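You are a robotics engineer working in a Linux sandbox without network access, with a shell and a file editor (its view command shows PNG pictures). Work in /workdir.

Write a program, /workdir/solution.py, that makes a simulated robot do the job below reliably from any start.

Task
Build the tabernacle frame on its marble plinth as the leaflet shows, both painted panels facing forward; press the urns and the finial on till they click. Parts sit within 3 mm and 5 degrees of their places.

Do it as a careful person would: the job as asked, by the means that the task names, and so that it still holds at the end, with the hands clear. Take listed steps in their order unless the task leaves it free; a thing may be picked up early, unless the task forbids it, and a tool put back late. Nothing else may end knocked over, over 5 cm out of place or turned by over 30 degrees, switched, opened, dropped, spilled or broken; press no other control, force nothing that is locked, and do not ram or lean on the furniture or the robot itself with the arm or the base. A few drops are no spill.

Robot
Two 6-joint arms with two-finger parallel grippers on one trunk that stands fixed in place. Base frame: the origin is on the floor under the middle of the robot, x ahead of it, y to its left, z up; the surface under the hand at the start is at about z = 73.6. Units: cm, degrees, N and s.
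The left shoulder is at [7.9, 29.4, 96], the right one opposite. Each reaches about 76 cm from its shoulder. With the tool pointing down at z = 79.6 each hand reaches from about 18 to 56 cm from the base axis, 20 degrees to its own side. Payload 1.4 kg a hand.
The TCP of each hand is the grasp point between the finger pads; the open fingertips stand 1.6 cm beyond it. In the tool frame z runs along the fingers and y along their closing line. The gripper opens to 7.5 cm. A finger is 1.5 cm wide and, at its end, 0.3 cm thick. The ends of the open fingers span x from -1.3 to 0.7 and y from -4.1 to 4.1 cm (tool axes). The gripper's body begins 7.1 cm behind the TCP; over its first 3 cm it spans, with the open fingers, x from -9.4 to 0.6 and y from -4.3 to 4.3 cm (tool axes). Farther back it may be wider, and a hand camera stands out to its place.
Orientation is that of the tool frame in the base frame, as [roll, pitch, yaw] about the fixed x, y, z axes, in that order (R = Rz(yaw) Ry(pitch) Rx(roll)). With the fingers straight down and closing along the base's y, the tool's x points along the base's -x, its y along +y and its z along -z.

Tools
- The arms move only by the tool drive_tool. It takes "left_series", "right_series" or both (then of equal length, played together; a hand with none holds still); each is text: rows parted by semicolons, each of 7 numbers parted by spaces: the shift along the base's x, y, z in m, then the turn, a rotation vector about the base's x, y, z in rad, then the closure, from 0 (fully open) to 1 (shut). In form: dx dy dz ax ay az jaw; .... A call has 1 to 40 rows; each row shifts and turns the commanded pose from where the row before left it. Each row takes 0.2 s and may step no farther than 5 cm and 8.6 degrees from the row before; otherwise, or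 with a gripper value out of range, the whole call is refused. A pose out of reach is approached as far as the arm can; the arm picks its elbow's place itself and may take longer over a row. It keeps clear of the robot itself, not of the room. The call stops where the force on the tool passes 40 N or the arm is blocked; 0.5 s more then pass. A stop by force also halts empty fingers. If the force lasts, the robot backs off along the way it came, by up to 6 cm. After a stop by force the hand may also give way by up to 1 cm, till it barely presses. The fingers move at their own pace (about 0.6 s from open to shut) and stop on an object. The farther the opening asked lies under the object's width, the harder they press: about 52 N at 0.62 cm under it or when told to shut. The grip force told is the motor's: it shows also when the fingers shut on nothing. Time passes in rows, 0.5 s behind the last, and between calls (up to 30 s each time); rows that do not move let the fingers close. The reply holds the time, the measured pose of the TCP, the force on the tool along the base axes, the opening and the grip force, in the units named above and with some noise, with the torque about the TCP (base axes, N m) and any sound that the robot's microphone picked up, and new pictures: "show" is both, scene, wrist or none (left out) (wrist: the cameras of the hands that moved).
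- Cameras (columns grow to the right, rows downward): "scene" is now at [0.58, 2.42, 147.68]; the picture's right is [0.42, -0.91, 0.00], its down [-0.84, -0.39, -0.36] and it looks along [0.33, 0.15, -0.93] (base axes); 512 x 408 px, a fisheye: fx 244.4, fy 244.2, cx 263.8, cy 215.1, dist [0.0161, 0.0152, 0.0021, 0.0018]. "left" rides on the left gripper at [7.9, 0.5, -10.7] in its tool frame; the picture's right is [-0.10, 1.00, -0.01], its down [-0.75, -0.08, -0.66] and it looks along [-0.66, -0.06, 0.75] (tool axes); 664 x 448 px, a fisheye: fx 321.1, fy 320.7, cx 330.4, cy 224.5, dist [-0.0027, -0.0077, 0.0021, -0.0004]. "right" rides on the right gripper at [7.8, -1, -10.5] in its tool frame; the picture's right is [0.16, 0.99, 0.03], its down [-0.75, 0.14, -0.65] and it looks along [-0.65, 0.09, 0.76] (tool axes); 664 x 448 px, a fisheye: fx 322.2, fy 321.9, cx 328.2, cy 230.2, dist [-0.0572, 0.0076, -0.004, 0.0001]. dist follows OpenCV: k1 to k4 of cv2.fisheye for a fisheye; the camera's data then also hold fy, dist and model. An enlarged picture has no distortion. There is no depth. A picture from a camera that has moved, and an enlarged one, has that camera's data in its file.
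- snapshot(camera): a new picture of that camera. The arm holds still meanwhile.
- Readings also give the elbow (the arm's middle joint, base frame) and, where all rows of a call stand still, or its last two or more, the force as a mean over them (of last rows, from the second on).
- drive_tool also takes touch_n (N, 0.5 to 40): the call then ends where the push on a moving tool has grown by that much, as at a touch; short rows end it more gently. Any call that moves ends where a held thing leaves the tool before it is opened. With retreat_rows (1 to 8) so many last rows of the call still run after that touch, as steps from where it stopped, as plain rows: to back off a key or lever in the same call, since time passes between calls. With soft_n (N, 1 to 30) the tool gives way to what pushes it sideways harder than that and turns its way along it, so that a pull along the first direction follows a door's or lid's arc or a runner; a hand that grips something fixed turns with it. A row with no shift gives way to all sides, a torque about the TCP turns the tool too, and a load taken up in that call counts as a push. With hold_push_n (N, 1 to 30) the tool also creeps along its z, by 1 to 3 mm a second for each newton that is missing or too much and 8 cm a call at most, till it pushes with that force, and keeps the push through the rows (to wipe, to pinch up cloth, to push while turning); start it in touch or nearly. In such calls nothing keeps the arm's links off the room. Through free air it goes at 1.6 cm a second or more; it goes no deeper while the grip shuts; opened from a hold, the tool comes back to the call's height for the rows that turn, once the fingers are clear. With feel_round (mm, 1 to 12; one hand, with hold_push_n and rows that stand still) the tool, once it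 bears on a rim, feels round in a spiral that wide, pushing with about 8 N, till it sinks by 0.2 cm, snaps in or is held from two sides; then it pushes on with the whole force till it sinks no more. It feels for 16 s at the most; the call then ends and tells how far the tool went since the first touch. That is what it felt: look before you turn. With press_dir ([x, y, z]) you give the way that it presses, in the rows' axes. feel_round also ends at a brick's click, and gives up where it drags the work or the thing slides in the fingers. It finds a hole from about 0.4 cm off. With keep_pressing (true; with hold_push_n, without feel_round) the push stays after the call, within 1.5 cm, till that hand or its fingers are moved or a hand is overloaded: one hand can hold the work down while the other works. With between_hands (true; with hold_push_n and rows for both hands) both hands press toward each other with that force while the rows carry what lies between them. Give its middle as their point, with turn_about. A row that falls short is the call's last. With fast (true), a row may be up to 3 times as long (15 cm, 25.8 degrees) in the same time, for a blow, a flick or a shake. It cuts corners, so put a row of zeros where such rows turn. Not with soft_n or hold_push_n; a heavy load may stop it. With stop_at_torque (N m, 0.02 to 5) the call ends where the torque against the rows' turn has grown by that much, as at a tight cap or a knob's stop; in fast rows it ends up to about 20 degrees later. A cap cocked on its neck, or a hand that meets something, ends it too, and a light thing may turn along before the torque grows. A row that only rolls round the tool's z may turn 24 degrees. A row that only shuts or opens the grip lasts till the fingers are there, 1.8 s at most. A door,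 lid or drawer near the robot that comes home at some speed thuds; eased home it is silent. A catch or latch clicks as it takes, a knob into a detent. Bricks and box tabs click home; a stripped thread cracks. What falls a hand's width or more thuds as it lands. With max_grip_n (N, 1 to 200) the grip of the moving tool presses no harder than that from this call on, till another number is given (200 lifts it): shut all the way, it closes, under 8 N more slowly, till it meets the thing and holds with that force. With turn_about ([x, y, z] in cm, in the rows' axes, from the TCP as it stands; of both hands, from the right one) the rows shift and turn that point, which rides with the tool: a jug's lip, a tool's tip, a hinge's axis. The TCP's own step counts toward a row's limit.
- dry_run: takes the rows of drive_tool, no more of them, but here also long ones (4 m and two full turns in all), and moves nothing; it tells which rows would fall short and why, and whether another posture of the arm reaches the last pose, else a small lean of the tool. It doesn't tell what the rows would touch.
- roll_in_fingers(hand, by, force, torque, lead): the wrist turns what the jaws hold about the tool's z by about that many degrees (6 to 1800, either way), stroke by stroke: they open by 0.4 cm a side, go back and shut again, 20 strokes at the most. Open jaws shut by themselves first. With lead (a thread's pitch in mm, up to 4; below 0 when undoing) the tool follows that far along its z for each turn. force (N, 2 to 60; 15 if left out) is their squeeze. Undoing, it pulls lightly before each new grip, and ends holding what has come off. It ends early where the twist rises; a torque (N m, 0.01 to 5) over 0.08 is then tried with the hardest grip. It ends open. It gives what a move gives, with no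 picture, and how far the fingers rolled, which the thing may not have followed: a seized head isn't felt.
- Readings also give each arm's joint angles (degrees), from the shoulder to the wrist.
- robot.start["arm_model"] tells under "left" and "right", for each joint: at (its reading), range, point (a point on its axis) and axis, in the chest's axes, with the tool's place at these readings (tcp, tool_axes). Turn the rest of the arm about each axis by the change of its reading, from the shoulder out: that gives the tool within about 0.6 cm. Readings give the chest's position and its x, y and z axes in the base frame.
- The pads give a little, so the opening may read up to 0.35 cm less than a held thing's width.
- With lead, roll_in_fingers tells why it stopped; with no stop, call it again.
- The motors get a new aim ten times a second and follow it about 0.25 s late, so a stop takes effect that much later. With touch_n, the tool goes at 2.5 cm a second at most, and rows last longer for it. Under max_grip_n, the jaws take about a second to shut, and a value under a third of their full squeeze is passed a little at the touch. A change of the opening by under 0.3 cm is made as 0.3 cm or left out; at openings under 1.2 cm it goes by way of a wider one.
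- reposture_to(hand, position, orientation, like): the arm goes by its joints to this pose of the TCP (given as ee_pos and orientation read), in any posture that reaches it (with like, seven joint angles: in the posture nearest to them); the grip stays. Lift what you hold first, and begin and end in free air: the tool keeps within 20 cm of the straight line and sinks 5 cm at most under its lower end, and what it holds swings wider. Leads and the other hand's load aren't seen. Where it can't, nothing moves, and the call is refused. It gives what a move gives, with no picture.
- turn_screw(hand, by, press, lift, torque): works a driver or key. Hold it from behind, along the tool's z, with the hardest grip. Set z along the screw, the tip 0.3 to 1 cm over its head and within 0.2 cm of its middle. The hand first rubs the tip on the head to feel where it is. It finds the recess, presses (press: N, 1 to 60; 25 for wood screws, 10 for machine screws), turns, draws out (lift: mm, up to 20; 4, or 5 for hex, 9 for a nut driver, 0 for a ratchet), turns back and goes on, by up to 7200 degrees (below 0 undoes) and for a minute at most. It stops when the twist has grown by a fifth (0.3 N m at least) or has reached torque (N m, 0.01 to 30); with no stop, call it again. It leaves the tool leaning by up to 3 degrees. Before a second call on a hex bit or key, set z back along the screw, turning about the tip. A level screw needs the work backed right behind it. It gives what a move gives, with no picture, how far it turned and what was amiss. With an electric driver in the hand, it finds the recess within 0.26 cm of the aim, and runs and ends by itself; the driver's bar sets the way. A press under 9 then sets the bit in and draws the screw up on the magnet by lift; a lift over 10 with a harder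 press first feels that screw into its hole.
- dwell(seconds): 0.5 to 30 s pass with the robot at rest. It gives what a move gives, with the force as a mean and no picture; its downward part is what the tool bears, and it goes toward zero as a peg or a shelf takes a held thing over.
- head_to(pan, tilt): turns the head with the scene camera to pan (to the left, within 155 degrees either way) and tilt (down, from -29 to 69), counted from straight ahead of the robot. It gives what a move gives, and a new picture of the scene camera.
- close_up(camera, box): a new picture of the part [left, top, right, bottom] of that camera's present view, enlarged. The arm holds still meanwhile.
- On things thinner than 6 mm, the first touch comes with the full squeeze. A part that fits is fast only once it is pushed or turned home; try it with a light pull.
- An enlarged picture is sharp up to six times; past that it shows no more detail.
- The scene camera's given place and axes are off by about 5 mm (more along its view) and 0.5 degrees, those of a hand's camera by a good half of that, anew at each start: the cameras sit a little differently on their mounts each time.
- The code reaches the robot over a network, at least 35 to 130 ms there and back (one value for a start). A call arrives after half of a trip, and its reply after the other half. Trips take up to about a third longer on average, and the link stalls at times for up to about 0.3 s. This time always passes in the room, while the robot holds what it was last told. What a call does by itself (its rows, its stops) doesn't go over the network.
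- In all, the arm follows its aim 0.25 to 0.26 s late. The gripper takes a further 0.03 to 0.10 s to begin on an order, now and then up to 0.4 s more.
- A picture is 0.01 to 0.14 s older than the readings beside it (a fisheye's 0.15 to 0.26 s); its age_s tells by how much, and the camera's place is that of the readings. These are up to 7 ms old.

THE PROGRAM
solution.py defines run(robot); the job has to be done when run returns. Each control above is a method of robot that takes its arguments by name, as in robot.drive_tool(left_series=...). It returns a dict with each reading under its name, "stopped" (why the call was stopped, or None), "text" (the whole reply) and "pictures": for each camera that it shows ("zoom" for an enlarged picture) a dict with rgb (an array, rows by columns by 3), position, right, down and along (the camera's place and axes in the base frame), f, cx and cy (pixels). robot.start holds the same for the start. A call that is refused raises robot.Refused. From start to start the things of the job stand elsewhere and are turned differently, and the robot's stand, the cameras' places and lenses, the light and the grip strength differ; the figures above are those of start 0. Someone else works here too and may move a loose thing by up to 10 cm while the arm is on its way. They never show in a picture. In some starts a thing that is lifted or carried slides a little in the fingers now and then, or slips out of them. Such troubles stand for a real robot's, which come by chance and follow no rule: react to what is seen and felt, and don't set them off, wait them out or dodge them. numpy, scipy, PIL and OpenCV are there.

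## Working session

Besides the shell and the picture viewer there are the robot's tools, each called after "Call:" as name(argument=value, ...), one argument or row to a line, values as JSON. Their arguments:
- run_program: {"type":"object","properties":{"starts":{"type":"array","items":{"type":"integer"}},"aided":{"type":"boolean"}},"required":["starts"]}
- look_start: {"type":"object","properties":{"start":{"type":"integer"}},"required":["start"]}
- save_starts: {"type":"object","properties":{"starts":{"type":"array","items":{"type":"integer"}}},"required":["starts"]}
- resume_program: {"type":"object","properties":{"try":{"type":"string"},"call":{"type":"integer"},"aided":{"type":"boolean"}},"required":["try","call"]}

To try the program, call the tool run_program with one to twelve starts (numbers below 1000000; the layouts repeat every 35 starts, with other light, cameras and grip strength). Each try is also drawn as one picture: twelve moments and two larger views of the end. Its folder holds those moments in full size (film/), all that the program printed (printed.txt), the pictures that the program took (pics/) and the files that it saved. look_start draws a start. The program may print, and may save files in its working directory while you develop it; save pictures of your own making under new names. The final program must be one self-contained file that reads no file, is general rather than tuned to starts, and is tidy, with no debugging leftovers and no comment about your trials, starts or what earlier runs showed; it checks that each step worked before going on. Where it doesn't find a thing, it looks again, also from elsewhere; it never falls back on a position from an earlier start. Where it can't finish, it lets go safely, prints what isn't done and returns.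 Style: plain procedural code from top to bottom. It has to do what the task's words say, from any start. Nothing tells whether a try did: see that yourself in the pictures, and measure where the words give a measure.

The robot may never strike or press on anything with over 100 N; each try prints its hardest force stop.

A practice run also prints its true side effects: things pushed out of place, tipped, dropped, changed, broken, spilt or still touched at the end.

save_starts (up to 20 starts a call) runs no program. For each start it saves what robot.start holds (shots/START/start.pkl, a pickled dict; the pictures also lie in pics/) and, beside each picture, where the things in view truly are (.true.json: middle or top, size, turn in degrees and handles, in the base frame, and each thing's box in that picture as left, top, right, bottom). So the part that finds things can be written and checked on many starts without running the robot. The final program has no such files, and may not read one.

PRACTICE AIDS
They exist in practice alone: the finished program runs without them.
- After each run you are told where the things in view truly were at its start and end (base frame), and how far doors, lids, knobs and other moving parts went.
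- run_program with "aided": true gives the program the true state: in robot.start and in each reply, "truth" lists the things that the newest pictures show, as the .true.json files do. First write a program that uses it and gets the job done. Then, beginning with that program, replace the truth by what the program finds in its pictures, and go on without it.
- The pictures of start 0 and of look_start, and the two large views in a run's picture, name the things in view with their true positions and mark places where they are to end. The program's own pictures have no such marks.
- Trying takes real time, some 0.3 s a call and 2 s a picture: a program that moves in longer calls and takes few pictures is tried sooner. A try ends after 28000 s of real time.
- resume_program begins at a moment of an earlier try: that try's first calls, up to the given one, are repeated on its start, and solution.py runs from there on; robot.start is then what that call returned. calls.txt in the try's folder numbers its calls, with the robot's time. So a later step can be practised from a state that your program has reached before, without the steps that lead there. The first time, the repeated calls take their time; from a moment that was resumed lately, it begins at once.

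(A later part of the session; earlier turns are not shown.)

```bash
cd /workdir && ls && wc -l src/*.py && cat src/00_head.py src/10_geom.py src/20_shapes.py src/25_kit.py
```

```text
exp
pics
runs
shots
solution.py
src
start0
tools
v
   15 src/00_head.py
   61 src/10_geom.py
  113 src/20_shapes.py
  120 src/25_kit.py
  210 src/30_camera.py
   89 src/40_fit.py
  198 src/50_find.py
  135 src/60_arm.py
   65 src/62_body.py
  155 src/65_move.py
  158 src/70_look.py
  120 src/80_plan.py
 1439 total
"""Build the tabernacle frame on its plinth with two soft arms.

Lengths are in cm and angles in degrees. A pose is a 4 x 4 matrix in the base frame.
"""
import itertools

import cv2
import numpy as np
from scipy import ndimage
from scipy.optimize import least_squares
from scipy.sparse.csgraph import dijkstra
from scipy.spatial import ConvexHull, cKDTree
from scipy.spatial.distance import cdist
from scipy.spatial.transform import Rotation


# ---------------------------------------------------------------- poses

X, Y, Z = np.eye(3)
inverse = np.linalg.inv


def length(v):
    return np.sqrt(dot(v, v))


def unit(v):
    return v / np.maximum(length(v), 1e-12)[..., None]


def dot(a, b):
    return np.einsum('...k,...k->...', a, b)


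def pose(axes, position):
    matrix = np.eye(4)
    matrix[:3, :3], matrix[:3, 3] = axes, position
    return matrix


def shift(offset):
    return pose(np.eye(3), offset)


def turn(vector, about=np.zeros(3)):
    """Rotation by a rotation vector in degrees, about a point."""
    axes = Rotation.from_rotvec(vector, degrees=True).as_matrix()
    return pose(axes, about - axes @ about)


def turn_between(start, end):
    return Rotation.from_matrix(end[:3, :3] @ start[:3, :3].T).as_rotvec(degrees=True)


def moved(matrix, points):
    return np.asarray(points, float) @ matrix[:3, :3].T + matrix[:3, 3]


def angle(a, b):
    return np.degrees(np.arccos(np.clip(dot(unit(a), unit(b)), -1, 1)))


def heading(v):
    return np.degrees(np.arctan2(v[..., 1], v[..., 0]))


def compass(count):
    a = np.arange(count) * 2 * np.pi / count
    return np.stack([np.cos(a), np.sin(a), 0 * a], -1)


def spaced(a, b, step):
    """Points along a segment, none of them on its ends."""
    count = int(length(b - a) / step) + 1
    return a + ((np.arange(count) + 0.5) / count)[:, None] * (b - a)


# ---------------------------------------------------------------- shapes
# A shape is made of convex solids (they hide and they collide), edge samples (point, tangent,
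# the two faces' normals, bevel), flank samples of turned surfaces (centre, radius, normal)
# and skin samples (point, normal, paint).

GOLD, BLUE, RED, MARBLE, SKY, PLAIN = range(6)
EDGE_STEP, SKIN_STEP = 0.22, 0.55


def table(*columns):
    """Samples from columns that hold a row for each sample or one row for all."""
    columns = [np.atleast_2d(np.asarray(c, float)) for c in columns]
    return np.hstack([np.broadcast_to(c, (len(columns[0]), c.shape[1])) for c in columns])


def piece(solids=(), edges=(), skin=(), patches=()):
    return {'solids': list(solids), 'edges': list(edges), 'flanks': [], 'skin': list(skin), 'patches': list(patches)}


def edge(a, b, first, second, bevel=0.0):
    inset = bevel * (first + second) / (1 + first @ second)
    along = unit(b - a)
    return table(spaced(a + bevel * along, b - bevel * along, EDGE_STEP) - inset, along, first, second, bevel)


def face_skin(corners, normal, paint):
    if paint == PLAIN:
        return np.zeros((0, 7))
    u = unit(corners[1] - corners[0])
    frame = np.stack([u, np.cross(normal, u)])
    flat = (corners - corners[0]) @ frame.T
    lines = [spaced(flat.min(0)[[k]], flat.max(0)[[k]], SKIN_STEP)[:, 0] for k in range(2)]
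    grid = np.stack(np.meshgrid(*lines), -1).reshape(-1, 2)
    sides = ConvexHull(flat).equations
    grid = grid[(grid @ sides[:, :2].T + sides[:, 2]).max(1) < 0]
    return table(corners[0] + grid @ frame, normal, paint)


def prism(outline, sweep, paint, bevel):
    """A convex outline, anticlockwise about the vector along which it is swept."""
    low, axis = np.array(outline, float), unit(sweep)
    normals = unit(np.cross(np.roll(low, -1, 0) - low, axis))
    edges, skin = [], [face_skin(low, -axis, paint), face_skin(low + sweep, axis, paint)]
    for k, (a, b) in enumerate(zip(low, np.roll(low, -1, 0))):
        edges += [edge(a, b, normals[k], -axis, bevel), edge(a + sweep, b + sweep, normals[k], axis, bevel),
                  edge(a, a + sweep, normals[k - 1], normals[k], bevel)]
        skin.append(face_skin(np.array([a, b, b + sweep, a + sweep]), normals[k], paint))
    corners = np.vstack([low, low + sweep])
    return piece([corners - 0.3 * bevel * np.sign(corners - corners.mean(0))], edges, skin=skin)


def rectangle(long, wide, z, x=0.0, y=0.0):
    return np.array([[x + i * long / 2, y + j * wide / 2, z] for i, j in ((-1, -1), (1, -1), (1, 1), (-1, 1))])


def block(long, wide, foot, top, paint, bevel=0.0, x=0.0, y=0.0):
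    return prism(rectangle(long, wide, foot, x, y), (top - foot) * Z, paint, bevel)


def rim(centre, radius, first, second):
    """A circular edge; the faces' normals are given as (outward, upward)."""
    out = compass(max(12, int(2 * np.pi * radius / EDGE_STEP)))
    return table(centre + radius * out, np.cross(Z, out), first[0] * out + first[1] * Z,
                 second[0] * out + second[1] * Z, 0)


def turned(profile, paint, x=0.0):
    """A solid of revolution from (radius, height) pairs, foot first."""
    profile = np.array(profile, float)
    normals = np.vstack([[0, -1], unit(np.diff(profile, axis=0))[:, ::-1] * [1, -1], [0, 1]])
    made, out = piece(), compass(12)
    for k, (radius, z) in enumerate(profile):
        if normals[k] @ normals[k + 1] < 0.75:
            made['edges'].append(rim(x * X + z * Z, radius, normals[k], normals[k + 1]))
    for a, b, normal in zip(profile, profile[1:], normals[1:]):
        made['solids'].append(np.vstack([x * X + z * Z + radius * out for radius, z in (a, b)]))
        made['flanks'] += [table(x * X + z * Z, radius, normal) for radius, z in spaced(a, b, EDGE_STEP * 0.7)]
        made['skin'] += [table(x * X + z * Z + radius * out, normal[0] * out + normal[1] * Z, paint)
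                         for radius, z in spaced(a, b, SKIN_STEP)]
    return made


def marking(corners, normal, paint=PLAIN):
    """A convex patch on a face."""
    corners = np.array(corners, float)
    bounds = ConvexHull(np.vstack([corners - 0.05 * normal, corners + 0.05 * normal])).equations
    return piece(edges=[edge(a, b, normal, normal) for a, b in zip(corners, np.roll(corners, -1, 0))],
                 patches=[(bounds, paint)])


def bore(radius, z, x=0.0, up=1):
    return piece(edges=[rim(x * X + z * Z, radius, (0, up), (0, up))])


def shape(pieces, scale=1.0):
    def joined(key, width, lengths):
        rows = np.vstack([np.zeros((0, width))] + [r for p in pieces for r in p[key]])
        rows[:, lengths] *= scale
        return rows

    solids = [s * scale for p in pieces for s in p['solids']]
    planes = [np.unique(ConvexHull(s).equations.round(5), axis=0) for s in solids]
    most, corners = max(map(len, planes)), np.vstack(solids)
    low, high = corners.min(0), corners.max(0)
    middle, skin = (low + high) / 2, joined('skin', 7, [0, 1, 2])
    for bounds, paint in (patch for p in pieces for patch in p['patches']):
        skin[(skin[:, :3] / scale @ bounds[:, :3].T + bounds[:, 3]).max(1) < 0, 6] = paint
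    return {'planes': np.array([p[np.arange(most) % len(p)] for p in planes]),
            'boxes': np.array([[s.min(0), s.max(0)] for s in solids]),
            'corners': corners, 'middle': middle, 'size': high - low, 'radius': length(corners - middle).max(),
            'edges': joined('edges', 13, [0, 1, 2, 12]), 'flanks': joined('flanks', 6, [0, 1, 2, 3]), 'skin': skin}


# ---------------------------------------------------------------- the kit
# Nominal sizes. Each part's origin is the middle of its foot, x runs along the frame, -y is the front.

ENDS = (-1, 1)
SPAN, URN_SPAN, TENON_SPAN, HOLE = 7.5, 8.3, 3.4, 0.44


def peg(foot, top, x=0.0):
    return turned([(0.4, foot), (0.4, top - 0.265), (0.245, top)], PLAIN, x)


def painting(wide, forward, foot, top, paint):
    corners = [(-wide / 2, -forward, foot), (wide / 2, -forward, foot), (wide / 2, -forward, top), (-wide / 2, -forward, top)]
    return piece(patches=marking(corners, -Y, paint)['patches'])


def kit_pieces():
    gable = [(6.4, 0), (6.4, 0.7), (1.05, 3.6), (-1.05, 3.6), (-6.4, 0.7), (-6.4, 0)]
    field = [(4.72, 0.63), (0.3, 2.95), (-0.3, 2.95), (-4.72, 0.63)]
    return {
        'plinth': [block(22, 7.5, 0, 2, MARBLE, 0.05), marking(rectangle(10.94, 0.87, 2), Z)]
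        + [block(1.25, 1.25, 2, 3.2, PLAIN, 0.12, end * SPAN) for end in ENDS],
        'landscape': [block(10.6, 1, 0, 13.1, GOLD, 0.05), painting(9.6, 0.5, 2.5, 12.6, PLAIN),
                      painting(8.6, 0.5, 10.2, 12.2, SKY)],
        'sill': [block(20.6, 5.2, 0, 1.2, GOLD, 0.1), marking(rectangle(10.84, 1.19, 1.2), Z)]
        + [bore(HOLE, 1.2, end * SPAN) for end in ENDS] + [bore(HOLE, 0, end * SPAN, -1) for end in ENDS],
        'cornice': [block(21.4, 5.6, 0, 1, GOLD, 0.1)]
        + [block(0.8, 0.8, 1, 1.8, PLAIN, 0.12, end * TENON_SPAN) for end in ENDS]
        + [bore(HOLE, 1, end * URN_SPAN) for end in ENDS] + [bore(HOLE, 0, end * URN_SPAN, -1) for end in ENDS],
        'frieze': [block(19, 3.8, 0, 2.2, BLUE, 0.1)] + [peg(2.2, 4.1, end * URN_SPAN) for end in ENDS]
        + [bore(HOLE, 0, end * SPAN, -1) for end in ENDS] + [painting(19, end * 1.9, 0, 2.2, PLAIN) for end in ENDS],
        'pediment': [prism([(x, 1.2, z) for x, z in gable], -2.4 * Y, GOLD, 0.08), peg(3.6, 4.5)]
        + [marking([(x, end * 1.21, z) for x, z in field], end * Y, BLUE) for end in ENDS],
        'apron': [block(10.8, 0.8, 0, 3.55, GOLD, 0.05), painting(10.4, 0.4, 0.2, 3.35, BLUE)],
        'column': [turned([(1.06, 0), (0.92, 9.2)], RED), peg(9.2, 11.7), bore(HOLE, 0, up=-1)],
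        'pedestal': [block(3.8, 3.8, 0, 3, BLUE, 0.1), peg(3, 5)]
        + [marking([1.91 * n + 1.5 * Z + 1.15 * v for v in (Z, np.cross(Z, n), -Z, np.cross(n, Z))], n, GOLD)
           for n in compass(4)],
        'capital': [turned([(1.03, 0), (1.03, 0.82)], GOLD), block(3, 3, 0.82, 1.6, GOLD, 0.08),
                    bore(HOLE, 1.6), bore(HOLE, 0, up=-1)],
        'base': [turned([(1.52, 0), (1.52, 0.77), (1.3, 0.91), (1.42, 1.23), (1.28, 1.6)], GOLD), peg(1.6, 2.5),
                 bore(HOLE, 0, up=-1)],
        'urn': [turned([(1.04, 0), (1.04, 0.91), (0.85, 1.2), (1.19, 1.9), (1.19, 2.58), (0.69, 2.89), (0.27, 3.5)],
                       GOLD), bore(0.4, 0, up=-1)],
        'finial': [turned([(0.91, 0), (0.91, 0.97), (1, 1.4), (0.86, 2.09), (0.19, 2.97)], RED), bore(0.4, 0, up=-1)],
    }


# How many there are of each kind, and in how many turns about z it looks the same (0: round).
COUNT = dict(plinth=1, landscape=1, sill=1, cornice=1, frieze=1, pediment=1, apron=1,
             column=2, pedestal=2, capital=2, base=2, urn=2, finial=1)
FOLDS = dict(plinth=2, landscape=1, sill=2, cornice=2, frieze=2, pediment=2, apron=1,
             column=0, pedestal=4, capital=4, base=0, urn=0, finial=0)

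# The turns from upright in which each kind can rest, the likeliest first.
RESTS = dict(plinth=[0 * X], landscape=[0 * X, 90 * X, -90 * X], sill=[0 * X, 180 * X, 90 * X],
             cornice=[0 * X, 90 * X, 162 * X], frieze=[0 * X, 90 * X], pediment=[0 * X, 90 * X],
             apron=[0 * X, 90 * X, -90 * X], column=[0 * X, 91 * Y], pedestal=[0 * X, 90 * Y],
             capital=[0 * X, 180 * Y, 90 * Y], base=[0 * X, 92 * Y, 139 * Y], urn=[86 * Y, 0 * X],
             finial=[86 * Y, 0 * X])

MAT_SIZE, MAT_THICKNESS, MAT_BORDER = np.array([105.7, 53.7]), 0.83, 0.5


def mat_pieces():
    racks = [block(1.4, 0.8, 0, 1.2, PLAIN, 0, x + i * 3.9, y + j * gap)
             for x, y, gap in ((0, 3.1, 0.9), (33, 3.35, 1.0)) for i in ENDS for j in ENDS]
    studs = [block(0.8, 0.8, 0, 1, PLAIN, 0, x, -4.5) for x in (27.7, 34.5)]
    return [block(*MAT_SIZE, -MAT_THICKNESS, 0, PLAIN), marking(rectangle(*MAT_SIZE - 2 * MAT_BORDER, 0), Z)], racks + studs


def bulk(*boxes):
    """A shape that only hides and collides, from boxes given by their ranges in x, y and z."""
    return shape([piece([np.array(list(itertools.product(*box)), float) for box in boxes])])


def furnish(world):
    """Build the shapes at the world's scale, and put the fixtures where the mat is."""
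    scale, mat, at = world['scale'], world['mat'], world['mat']['pose']
    world['shapes'] = {kind: shape(pieces, scale) for kind, pieces in kit_pieces().items()}
    for part in world['parts']:
        part['shape'] = world['shapes'][part['kind']]
    mat['shape'], racks = (shape(pieces, scale) for pieces in mat_pieces())
    mat['shape']['edges'] = mat['shape']['edges'][::7]
    easel = np.array([(x, y, z) for x in (-21.5, 21.5) for y, z in ((-0.2, 0), (16.5, 0), (14.8, 26.6), (16.5, 26.6))])
    left, rear, right = -MAT_SIZE[0] * scale / 2 - 10, MAT_SIZE[1] * scale / 2 + 4, world['wall'] * scale
    world['fixtures'] = [{'shape': racks, 'pose': at}, {'shape': shape([piece([easel])]), 'pose': at @ shift(7.2 * scale * Y)},
                         {'shape': bulk(((-10, 17), (-38, 38), (70, 90))), 'pose': np.eye(4)}]
    world['table'] = {'shape': bulk(((-150, 150), (-45, 90), (-20, -MAT_THICKNESS * scale))), 'pose': at}
    beyond = [((right, 150), (-120, 60), (-20, 150)), ((-100, 100), (rear, 90), (-20, 150)),
              ((-150, left), (0, 60), (-20, 40)), ((-150, left), (-45, 0), (-20, 4))]
    mast = {'shape': bulk(((-14, 0), (-6, 6), (80, 160)), ((-14, 7), (-9, 9), (138, 160))), 'pose': np.eye(4)}
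    world['room'] = [world['table'], mast] + [{'shape': bulk(box), 'pose': at} for box in beyond]


def rescale(world, ratio):
    """Grow the world about the scene camera, which sees no difference."""
    eye = world['scene']['pose'][:3, 3]
    for item in world['parts'] + [world['mat']] + [seen for arm in world['arms'] for seen in arm['sightings']]:
        item['pose'] = shift((ratio - 1) * (item['pose'][:3, 3] - eye)) @ item['pose']
    world['scale'] *= ratio
    furnish(world)


def blockers(world):
    return world['parts'] + world['fixtures'] + [world['mat']]


def beyond_mat(world, points):
    """How far outside the mat's ends and its long sides the points lie."""
    return np.abs(moved(inverse(world['mat']['pose']), points)[..., :2]) - MAT_SIZE * world['scale'] / 2


def settled(world, form, axes, place):
    """The pose of a shape let down with its middle over a place, till it touches the mat or the table."""
    at = pose(axes, place - axes @ form['middle'])
    points = moved(at, np.vstack([form['corners'], form['skin'][:, :3]]))
    floor = world['mat']['pose'][2, 3] - MAT_THICKNESS * world['scale'] * (beyond_mat(world, points).max(1) > 0)
    return shift((floor - points[:, 2]).max() * Z) @ at
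```

```bash
cd /workdir && cat src/30_camera.py src/40_fit.py
```

```text
# ---------------------------------------------------------------- pictures

# Brightness and two hues; the hues weigh more, as shadows leave them alone.
TONES = np.float32([[0.22, 0.22, 0.22], [1.0, -1.0, 0.0], [0.5, 0.5, -1.0]]).T


def camera_pose(picture):
    axes = np.stack([picture['right'], picture['down'], picture['along']], 1)
    return pose(Rotation.from_matrix(axes).as_matrix(), picture['position'])


def make_view(picture, camera, balls=np.zeros((0, 4))):
    """A picture made ready for fitting. The camera is a dict that holds its pose; the balls stand for the arms."""
    rgb = cv2.GaussianBlur(picture['rgb'].astype(np.float32), (0, 0), 0.8) + 30
    return {'camera': camera, 'balls': balls, 'size': np.array(rgb.shape[1::-1]), 'dist': picture.get('dist'),
            'focal': np.array([picture['f'], picture.get('fy', picture['f'])]),
            'centre': np.array([picture['cx'], picture['cy']]) - 0.5, 'rgb': rgb, 'tones': np.log(rgb) @ TONES}


def mosaic(tiles, focal=950):
    """One picture from enlarged pictures that share their camera's axes."""
    corners = np.array([(np.outer((0, 1), t['rgb'].shape[1::-1]) - [t['cx'], t['cy']]) * focal / t['f'] for t in tiles])
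    low = corners[:, 0].min(0)
    size = (corners[:, 1].max(0) - low).astype(int)
    total = np.zeros((size[1], size[0], 4), np.float32)
    for tile, corner in zip(tiles, corners[:, 0] - low):
        ratio = focal / tile['f']
        feather = np.outer(*(np.bartlett(n) for n in tile['rgb'].shape[:2]))[..., None]
        total += cv2.warpAffine(np.dstack([tile['rgb'] * feather, feather]).astype(np.float32),
                                np.c_[ratio * np.eye(2), corner + (ratio - 1) / 2], size)
    return dict(tiles[0], rgb=total[..., :3] / np.maximum(total[..., 3:], 1e-9), f=focal, cx=-low[0], cy=-low[1])


def eye_of(view):
    return view['camera']['pose'][:3, 3]


def lens_stretch(view, off):
    return 1 + sum(k * np.minimum(off, 1.3) ** (2 * n + 2) for n, k in enumerate(view['dist']))


def project(view, points):
    local = moved(inverse(view['camera']['pose']), points)
    if view['dist'] is None:
        flat = local[..., :2] / np.maximum(local[..., 2:], 1e-3)
    else:
        off = np.arctan2(length(local[..., :2]), local[..., 2])
        flat = unit(local[..., :2]) * (off * lens_stretch(view, off))[..., None]
    return view['centre'] + view['focal'] * flat


def sight_lines(view, pixels):
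    flat = (np.asarray(pixels) - view['centre']) / view['focal']
    if view['dist'] is not None:
        off = bent = length(flat)
        for _ in range(4):
            off = bent / lens_stretch(view, off)
        flat = unit(flat) * np.tan(np.minimum(off, 1.5))[..., None]
    return unit(flat @ view['camera']['pose'][:3, :2].T + view['camera']['pose'][:3, 2])


def on_level(view, pixels, z):
    """Where the sight lines through the pixels meet a height."""
    lines = sight_lines(view, pixels)
    return eye_of(view) + lines * (z - eye_of(view)[2]) / np.minimum(lines[..., 2:], -0.01)


def in_frame(view, pixels, border=3):
    inside = ((pixels > border) & (pixels < view['size'] - 1 - border)).all(-1)
    if view['dist'] is not None:
        inside &= length((pixels - view['centre']) / view['focal']) < 0.98
    return inside


def sample(image, pixels):
    flat = pixels.reshape(-1, 2).astype(np.float32)
    padded = np.resize(flat, (len(flat) // 1024 + 1, 1024, 2)) if len(flat) else np.zeros((1, 1, 2), np.float32)
    values = cv2.remap(image, padded, None, cv2.INTER_LINEAR, borderMode=cv2.BORDER_REPLICATE)
    return values.reshape(-1, *image.shape[2:])[:len(flat)].reshape(pixels.shape[:-1] + image.shape[2:])


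def hidden(eye, points, things, balls):
    """Which of the points have one of the things or balls between them and the eye."""
    far = length(points - eye)
    rays = (points - eye) / far[:, None]

    def shadowed(spheres):
        middles, radii = spheres[:, :3] - eye, spheres[:, 3]
        depth = rays @ middles.T
        return (dot(middles, middles) - depth ** 2 < radii ** 2) & (depth - radii < far[:, None]) & (depth > -radii)

    covered = shadowed(balls[length(balls[:, :3] - eye) > balls[:, 3] + 1.5] + [0, 0, 0, 0.2]).any(1)
    spheres = np.array([[*middle_of(thing), thing['shape']['radius']] for thing in things]).reshape(-1, 4)
    for thing, near in zip(things, shadowed(spheres).T):
        near = np.flatnonzero(near & ~covered)
        if len(near):
            normals, offsets = thing['shape']['planes'][..., :3], thing['shape']['planes'][..., 3]
            outside = normals @ ((eye - thing['pose'][:3, 3]) @ thing['pose'][:3, :3]) + offsets
            rate = normals @ (rays[near] @ thing['pose'][:3, :3]).T + 1e-12
            meet = -outside[..., None] / rate
            enter = np.where(rate < 0, meet, 0.0).max(1)
            leave = np.where(rate > 0, meet, np.inf).min(1)
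            covered[near] = (np.minimum(leave, far[near]) - enter > 0.08).any(0)
    return covered


def middle_of(thing):
    return moved(thing['pose'], thing['shape']['middle'])


def visible(view, points, things):
    """The numbers of those points that a view shows."""
    keep = np.flatnonzero(in_frame(view, project(view, points)))
    return keep[~hidden(eye_of(view), points[keep], things, view['balls'])] if len(keep) else keep


def contour(thing, eye):
    """Points, tangents and weights of the edges that a thing turns to an eye, and the way out of its outline."""
    eye = moved(inverse(thing['pose']), eye)
    point, tangent, first, second, bevel = np.split(thing['shape']['edges'], [3, 6, 9, 12], 1)
    sight = unit(eye - point)
    facing = np.sort([dot(first, sight), dot(second, sight)], 0)
    between, across = unit(first + second), unit(np.cross(tangent, sight))
    outline = facing[0] < 0
    across = across * (np.sign(dot(across, between)) * outline)[:, None]
    point = point + bevel * np.where(outline[:, None], across, between)
    bend = dot(first, second)
    weight = np.where(outline | (bend > 0.999), 1.0, 0.3 * (bend < 0.75)) * (facing[1] > 0.12)
    in_shade = np.minimum(first @ thing['pose'][2, :3], second @ thing['pose'][2, :3]) < -0.9
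    weight *= np.where((np.abs(facing[0]) < 0.06) | in_shade, 0.3, 1)
    points, tangents, weights, ways_out = [point], [tangent], [weight], [across]
    centre, radius, outward, upward = np.split(thing['shape']['flanks'], [3, 4, 5], 1)
    level = (eye - centre) * [1, 1, 0]
    cosine = (radius - upward * (eye - centre)[:, 2:] / outward) / length(level)[:, None]
    for side in (-1, 1):
        out = cosine * unit(level) + side * np.sqrt(np.maximum(1 - cosine ** 2, 0)) * np.cross(Z, unit(level))
        points.append(centre + radius * out)
        tangents.append(outward * Z - upward * out)
        weights.append(1.0 * (np.abs(cosine[:, 0]) < 0.9))
        ways_out.append(outward * out + upward * Z)
    weights = np.concatenate(weights)
    shown, axes = np.flatnonzero(weights), thing['pose'][:3, :3]
    return (moved(thing['pose'], np.vstack(points)[shown]), np.vstack(tangents)[shown] @ axes.T, weights[shown],
            np.vstack(ways_out)[shown] @ axes.T)


def seen_contour(view, thing, things):
    found = contour(thing, eye_of(view))
    keep = visible(view, found[0], things)
    return [column[keep] for column in found]


def seen_skin(view, thing, things):
    """Points and paints of the surface that a view shows."""
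    skin = thing['shape']['skin']
    points, normals = moved(thing['pose'], skin[:, :3]), skin[:, 3:6] @ thing['pose'][:3, :3].T
    facing = np.flatnonzero((dot(normals, unit(eye_of(view) - points)) > 0.3) & (skin[:, 6] != PLAIN))
    keep = facing[visible(view, points[facing], things)]
    return points[keep], skin[keep, 6].astype(int)


def pixel_normals(view, points, tangents):
    pixels = project(view, points)
    along = unit(project(view, points + 0.01 * tangents) - pixels)
    return pixels, along[:, ::-1] * [1, -1]


def edge_candidates(view, pixels, normals, reach, count=4):
    """Offsets along each normal at which the picture has an edge running the right way, and their strengths."""
    steps = np.arange(-reach - 2, reach + 3)
    along = normals[:, ::-1] * [1, -1]
    line = pixels[:, None] + steps[:, None] * normals[:, None]
    before, on, after = (sample(view['rgb'], line + k * along[:, None]) for k in (-1.5, 0, 1.5))
    profile = (before + on + after) / 3
    slope = (profile[:, 2:] - profile[:, :-2]) / 2
    left, peak, right, sideways = (length(change / profile[:, 2:-2] @ TONES) for change in
                                   (slope[:, :-2], slope[:, 1:-1], slope[:, 2:], (after - before)[:, 2:-2] / 3))
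    vertex = 0.5 * (right - left) / np.maximum(2 * peak - left - right, 1e-6)
    strength = np.where((np.abs(vertex) < 0.75) & (peak > 0.012) & (peak > 1.5 * sideways), peak, 0)
    strength[:, 1:][strength[:, :-1] > 0] = 0
    offset = steps[2:-2] + vertex * (strength > 0)
    top = np.argsort(-strength, 1)[:, :count]
    return np.take_along_axis(offset, top, 1), np.take_along_axis(strength, top, 1)


def edge_field(view, blur):
    """Edge directions as doubled angles, nearly independent of contrast."""
    fields = view.setdefault('fields', {})
    if blur not in fields:
        gx, gy = (cv2.Sobel(view['tones'], cv2.CV_32F, 1 - k, k, scale=1 / 8) for k in range(2))
        xx, yy, xy = dot(gx, gx), dot(gy, gy), dot(gx, gy)
        fields[blur] = cv2.GaussianBlur(np.dstack([xx - yy, 2 * xy]) / (xx + yy + 0.03 ** 2)[..., None], (0, 0), blur)
    return fields[blur]


def best_shift(view, found, blur, reach):
    """How well a contour covers the edges when best shifted, by up to so many pixels, and that shift."""
    points, tangents, weights = (column[::len(column) // 300 + 1] for column in found[:3])
    pixels, normals = pixel_normals(view, points, tangents)
    doubled = np.stack([normals[:, 0] ** 2 - normals[:, 1] ** 2, 2 * normals[:, 0] * normals[:, 1]], 1)
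    count = int(reach / blur) + 1
    shifts = blur * np.mgrid[-count:count + 1, -count:count + 1].reshape(2, -1).T
    scores = np.einsum('snk,nk->s', sample(edge_field(view, blur), pixels + shifts[:, None]), doubled * weights[:, None])
    scores = scores / (weights.sum() + 5) - 1e-4 * length(shifts)
    return scores.max(), shifts[scores.argmax()]


def best(entries):
    return max(entries, key=lambda entry: entry[0])

# ---------------------------------------------------------------- fitting poses to edges

def among(item, items):
    return any(item is other for other in items)


def without(items, *dropped):
    return [item for item in items if not among(item, dropped)]


def freedom(members, centre, shifts, turns, axes=np.eye(3)):
    """Things and cameras that may move as one, by about so many cm along and degrees about the axes."""
    basis = np.zeros((6, 6))
    basis[:3, :3], basis[3:, 3:] = axes * shifts, axes * np.radians(turns)
    return {'members': members, 'centre': np.array(centre), 'basis': basis}


def edge_matches(view, thing, things, spread):
    """For each contour point: how its edge moves with it in pixels per cm, the miss in pixels, and a weight."""
    points, tangents, weights, ways_out = seen_contour(view, thing, things)
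    if len(points) < 5:
        return None
    pixels, normals = pixel_normals(view, points, tangents)
    rates = dot(project(view, points[:, None] + 0.01 * np.eye(3)) - pixels[:, None], normals[:, None]) / 0.01
    blur = np.maximum(spread * length(rates), 0.7)
    offsets, strengths = edge_candidates(view, pixels, normals, min(int(3 * np.median(blur)) + 1, 90))
    likely = strengths / (strengths + 0.06) * np.exp(-0.5 * (offsets / blur[:, None]) ** 2)
    top = np.arange(len(points)), likely.argmax(1)
    close = (strengths[top] > 0) & (np.abs(offsets[top]) < 0.8 + 0.05 * length(rates))
    trust = weights * likely[top] / (likely.sum(1) + 0.15) / (0.25 + (0.02 * length(rates)) ** 2 + 0.05 * blur ** 2)
    return {'points': points, 'rates': rates, 'misses': offsets[top], 'trust': trust / 10,
            'shown': weights.sum(), 'matched': weights @ close}


def fit(views, targets, things, freedoms, spreads):
    """Move the freedoms' members till the targets' contours lie on the views' edges; gives the covariance."""
    amounts = np.zeros(6 * len(freedoms))
    for spread in spreads:
        normal, pull = np.eye(len(amounts)), -amounts
        for view, thing in itertools.product(views, targets):
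            found = edge_matches(view, thing, things, spread)
            if found is not None:
                slopes = np.zeros((len(found['points']), len(amounts)))
                for k, free in enumerate(freedoms):
                    sense = among(thing, free['members']) - among(view['camera'], free['members'])
                    if sense:
                        levers = np.cross(found['points'] - free['centre'], found['rates'])
                        slopes[:, 6 * k:6 * k + 6] = sense * np.hstack([found['rates'], levers]) @ free['basis']
                normal = normal + slopes.T @ (slopes * found['trust'][:, None])
                pull = pull + slopes.T @ (found['trust'] * found['misses'])
        steps = np.linalg.solve(normal, pull)
        amounts = amounts + steps
        for free, step in zip(freedoms, steps.reshape(-1, 6)):
            twist = free['basis'] @ step
            for member in free['members']:
                member['pose'] = shift(twist[:3]) @ turn(np.degrees(twist[3:]), free['centre']) @ member['pose']
            free['centre'] = free['centre'] + twist[:3]
    return inverse(normal)


def agreement(views, targets, things):
    """The share of the targets' visible contour that lies on edges, and the number of visible samples."""
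    found = [edge_matches(view, thing, things, 0.04) for view in views for thing in targets]
    shown = sum(f['shown'] for f in found if f)
    return sum(f['matched'] for f in found if f) / max(shown, 1), shown


def swing_into_line(view, targets, things, degrees):
    """Turn a view's camera by up to so many degrees, till the contours roughly cover the edges."""
    found = [np.concatenate(column) for column in zip(*(seen_contour(view, t, things) for t in targets))]
    camera, start, tried = view['camera'], view['camera']['pose'], []
    for roll in 1.5 * np.arange(-(degrees // 1.5), degrees // 1.5 + 1):
        camera['pose'] = start @ turn(roll * Z)
        score, offset = best_shift(view, found, 2, np.radians(degrees) * view['focal'][0])
        right, down = np.degrees(offset / view['focal'])
        tried.append((score, camera['pose'] @ turn([down, -right, 0])))
    camera['pose'] = best(tried)[1]


def slide_into_line(view, thing, others, reach, yaws):
    """Slide a thing on its level, by up to so many cm, till its contour roughly covers the edges."""
    start, middle, tried = thing['pose'], middle_of(thing), []
    grain = view['focal'][0] / length(middle - eye_of(view))
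    for yaw in yaws:
        thing['pose'] = turn(yaw * Z, middle) @ start
        score, offset = best_shift(view, seen_contour(view, thing, others + [thing]), int(grain / 18) + 1, reach * grain)
        tried.append((score, shift(on_level(view, project(view, middle) + offset, middle[2]) - middle) @ thing['pose']))
    thing['pose'] = best(tried)[1]
```

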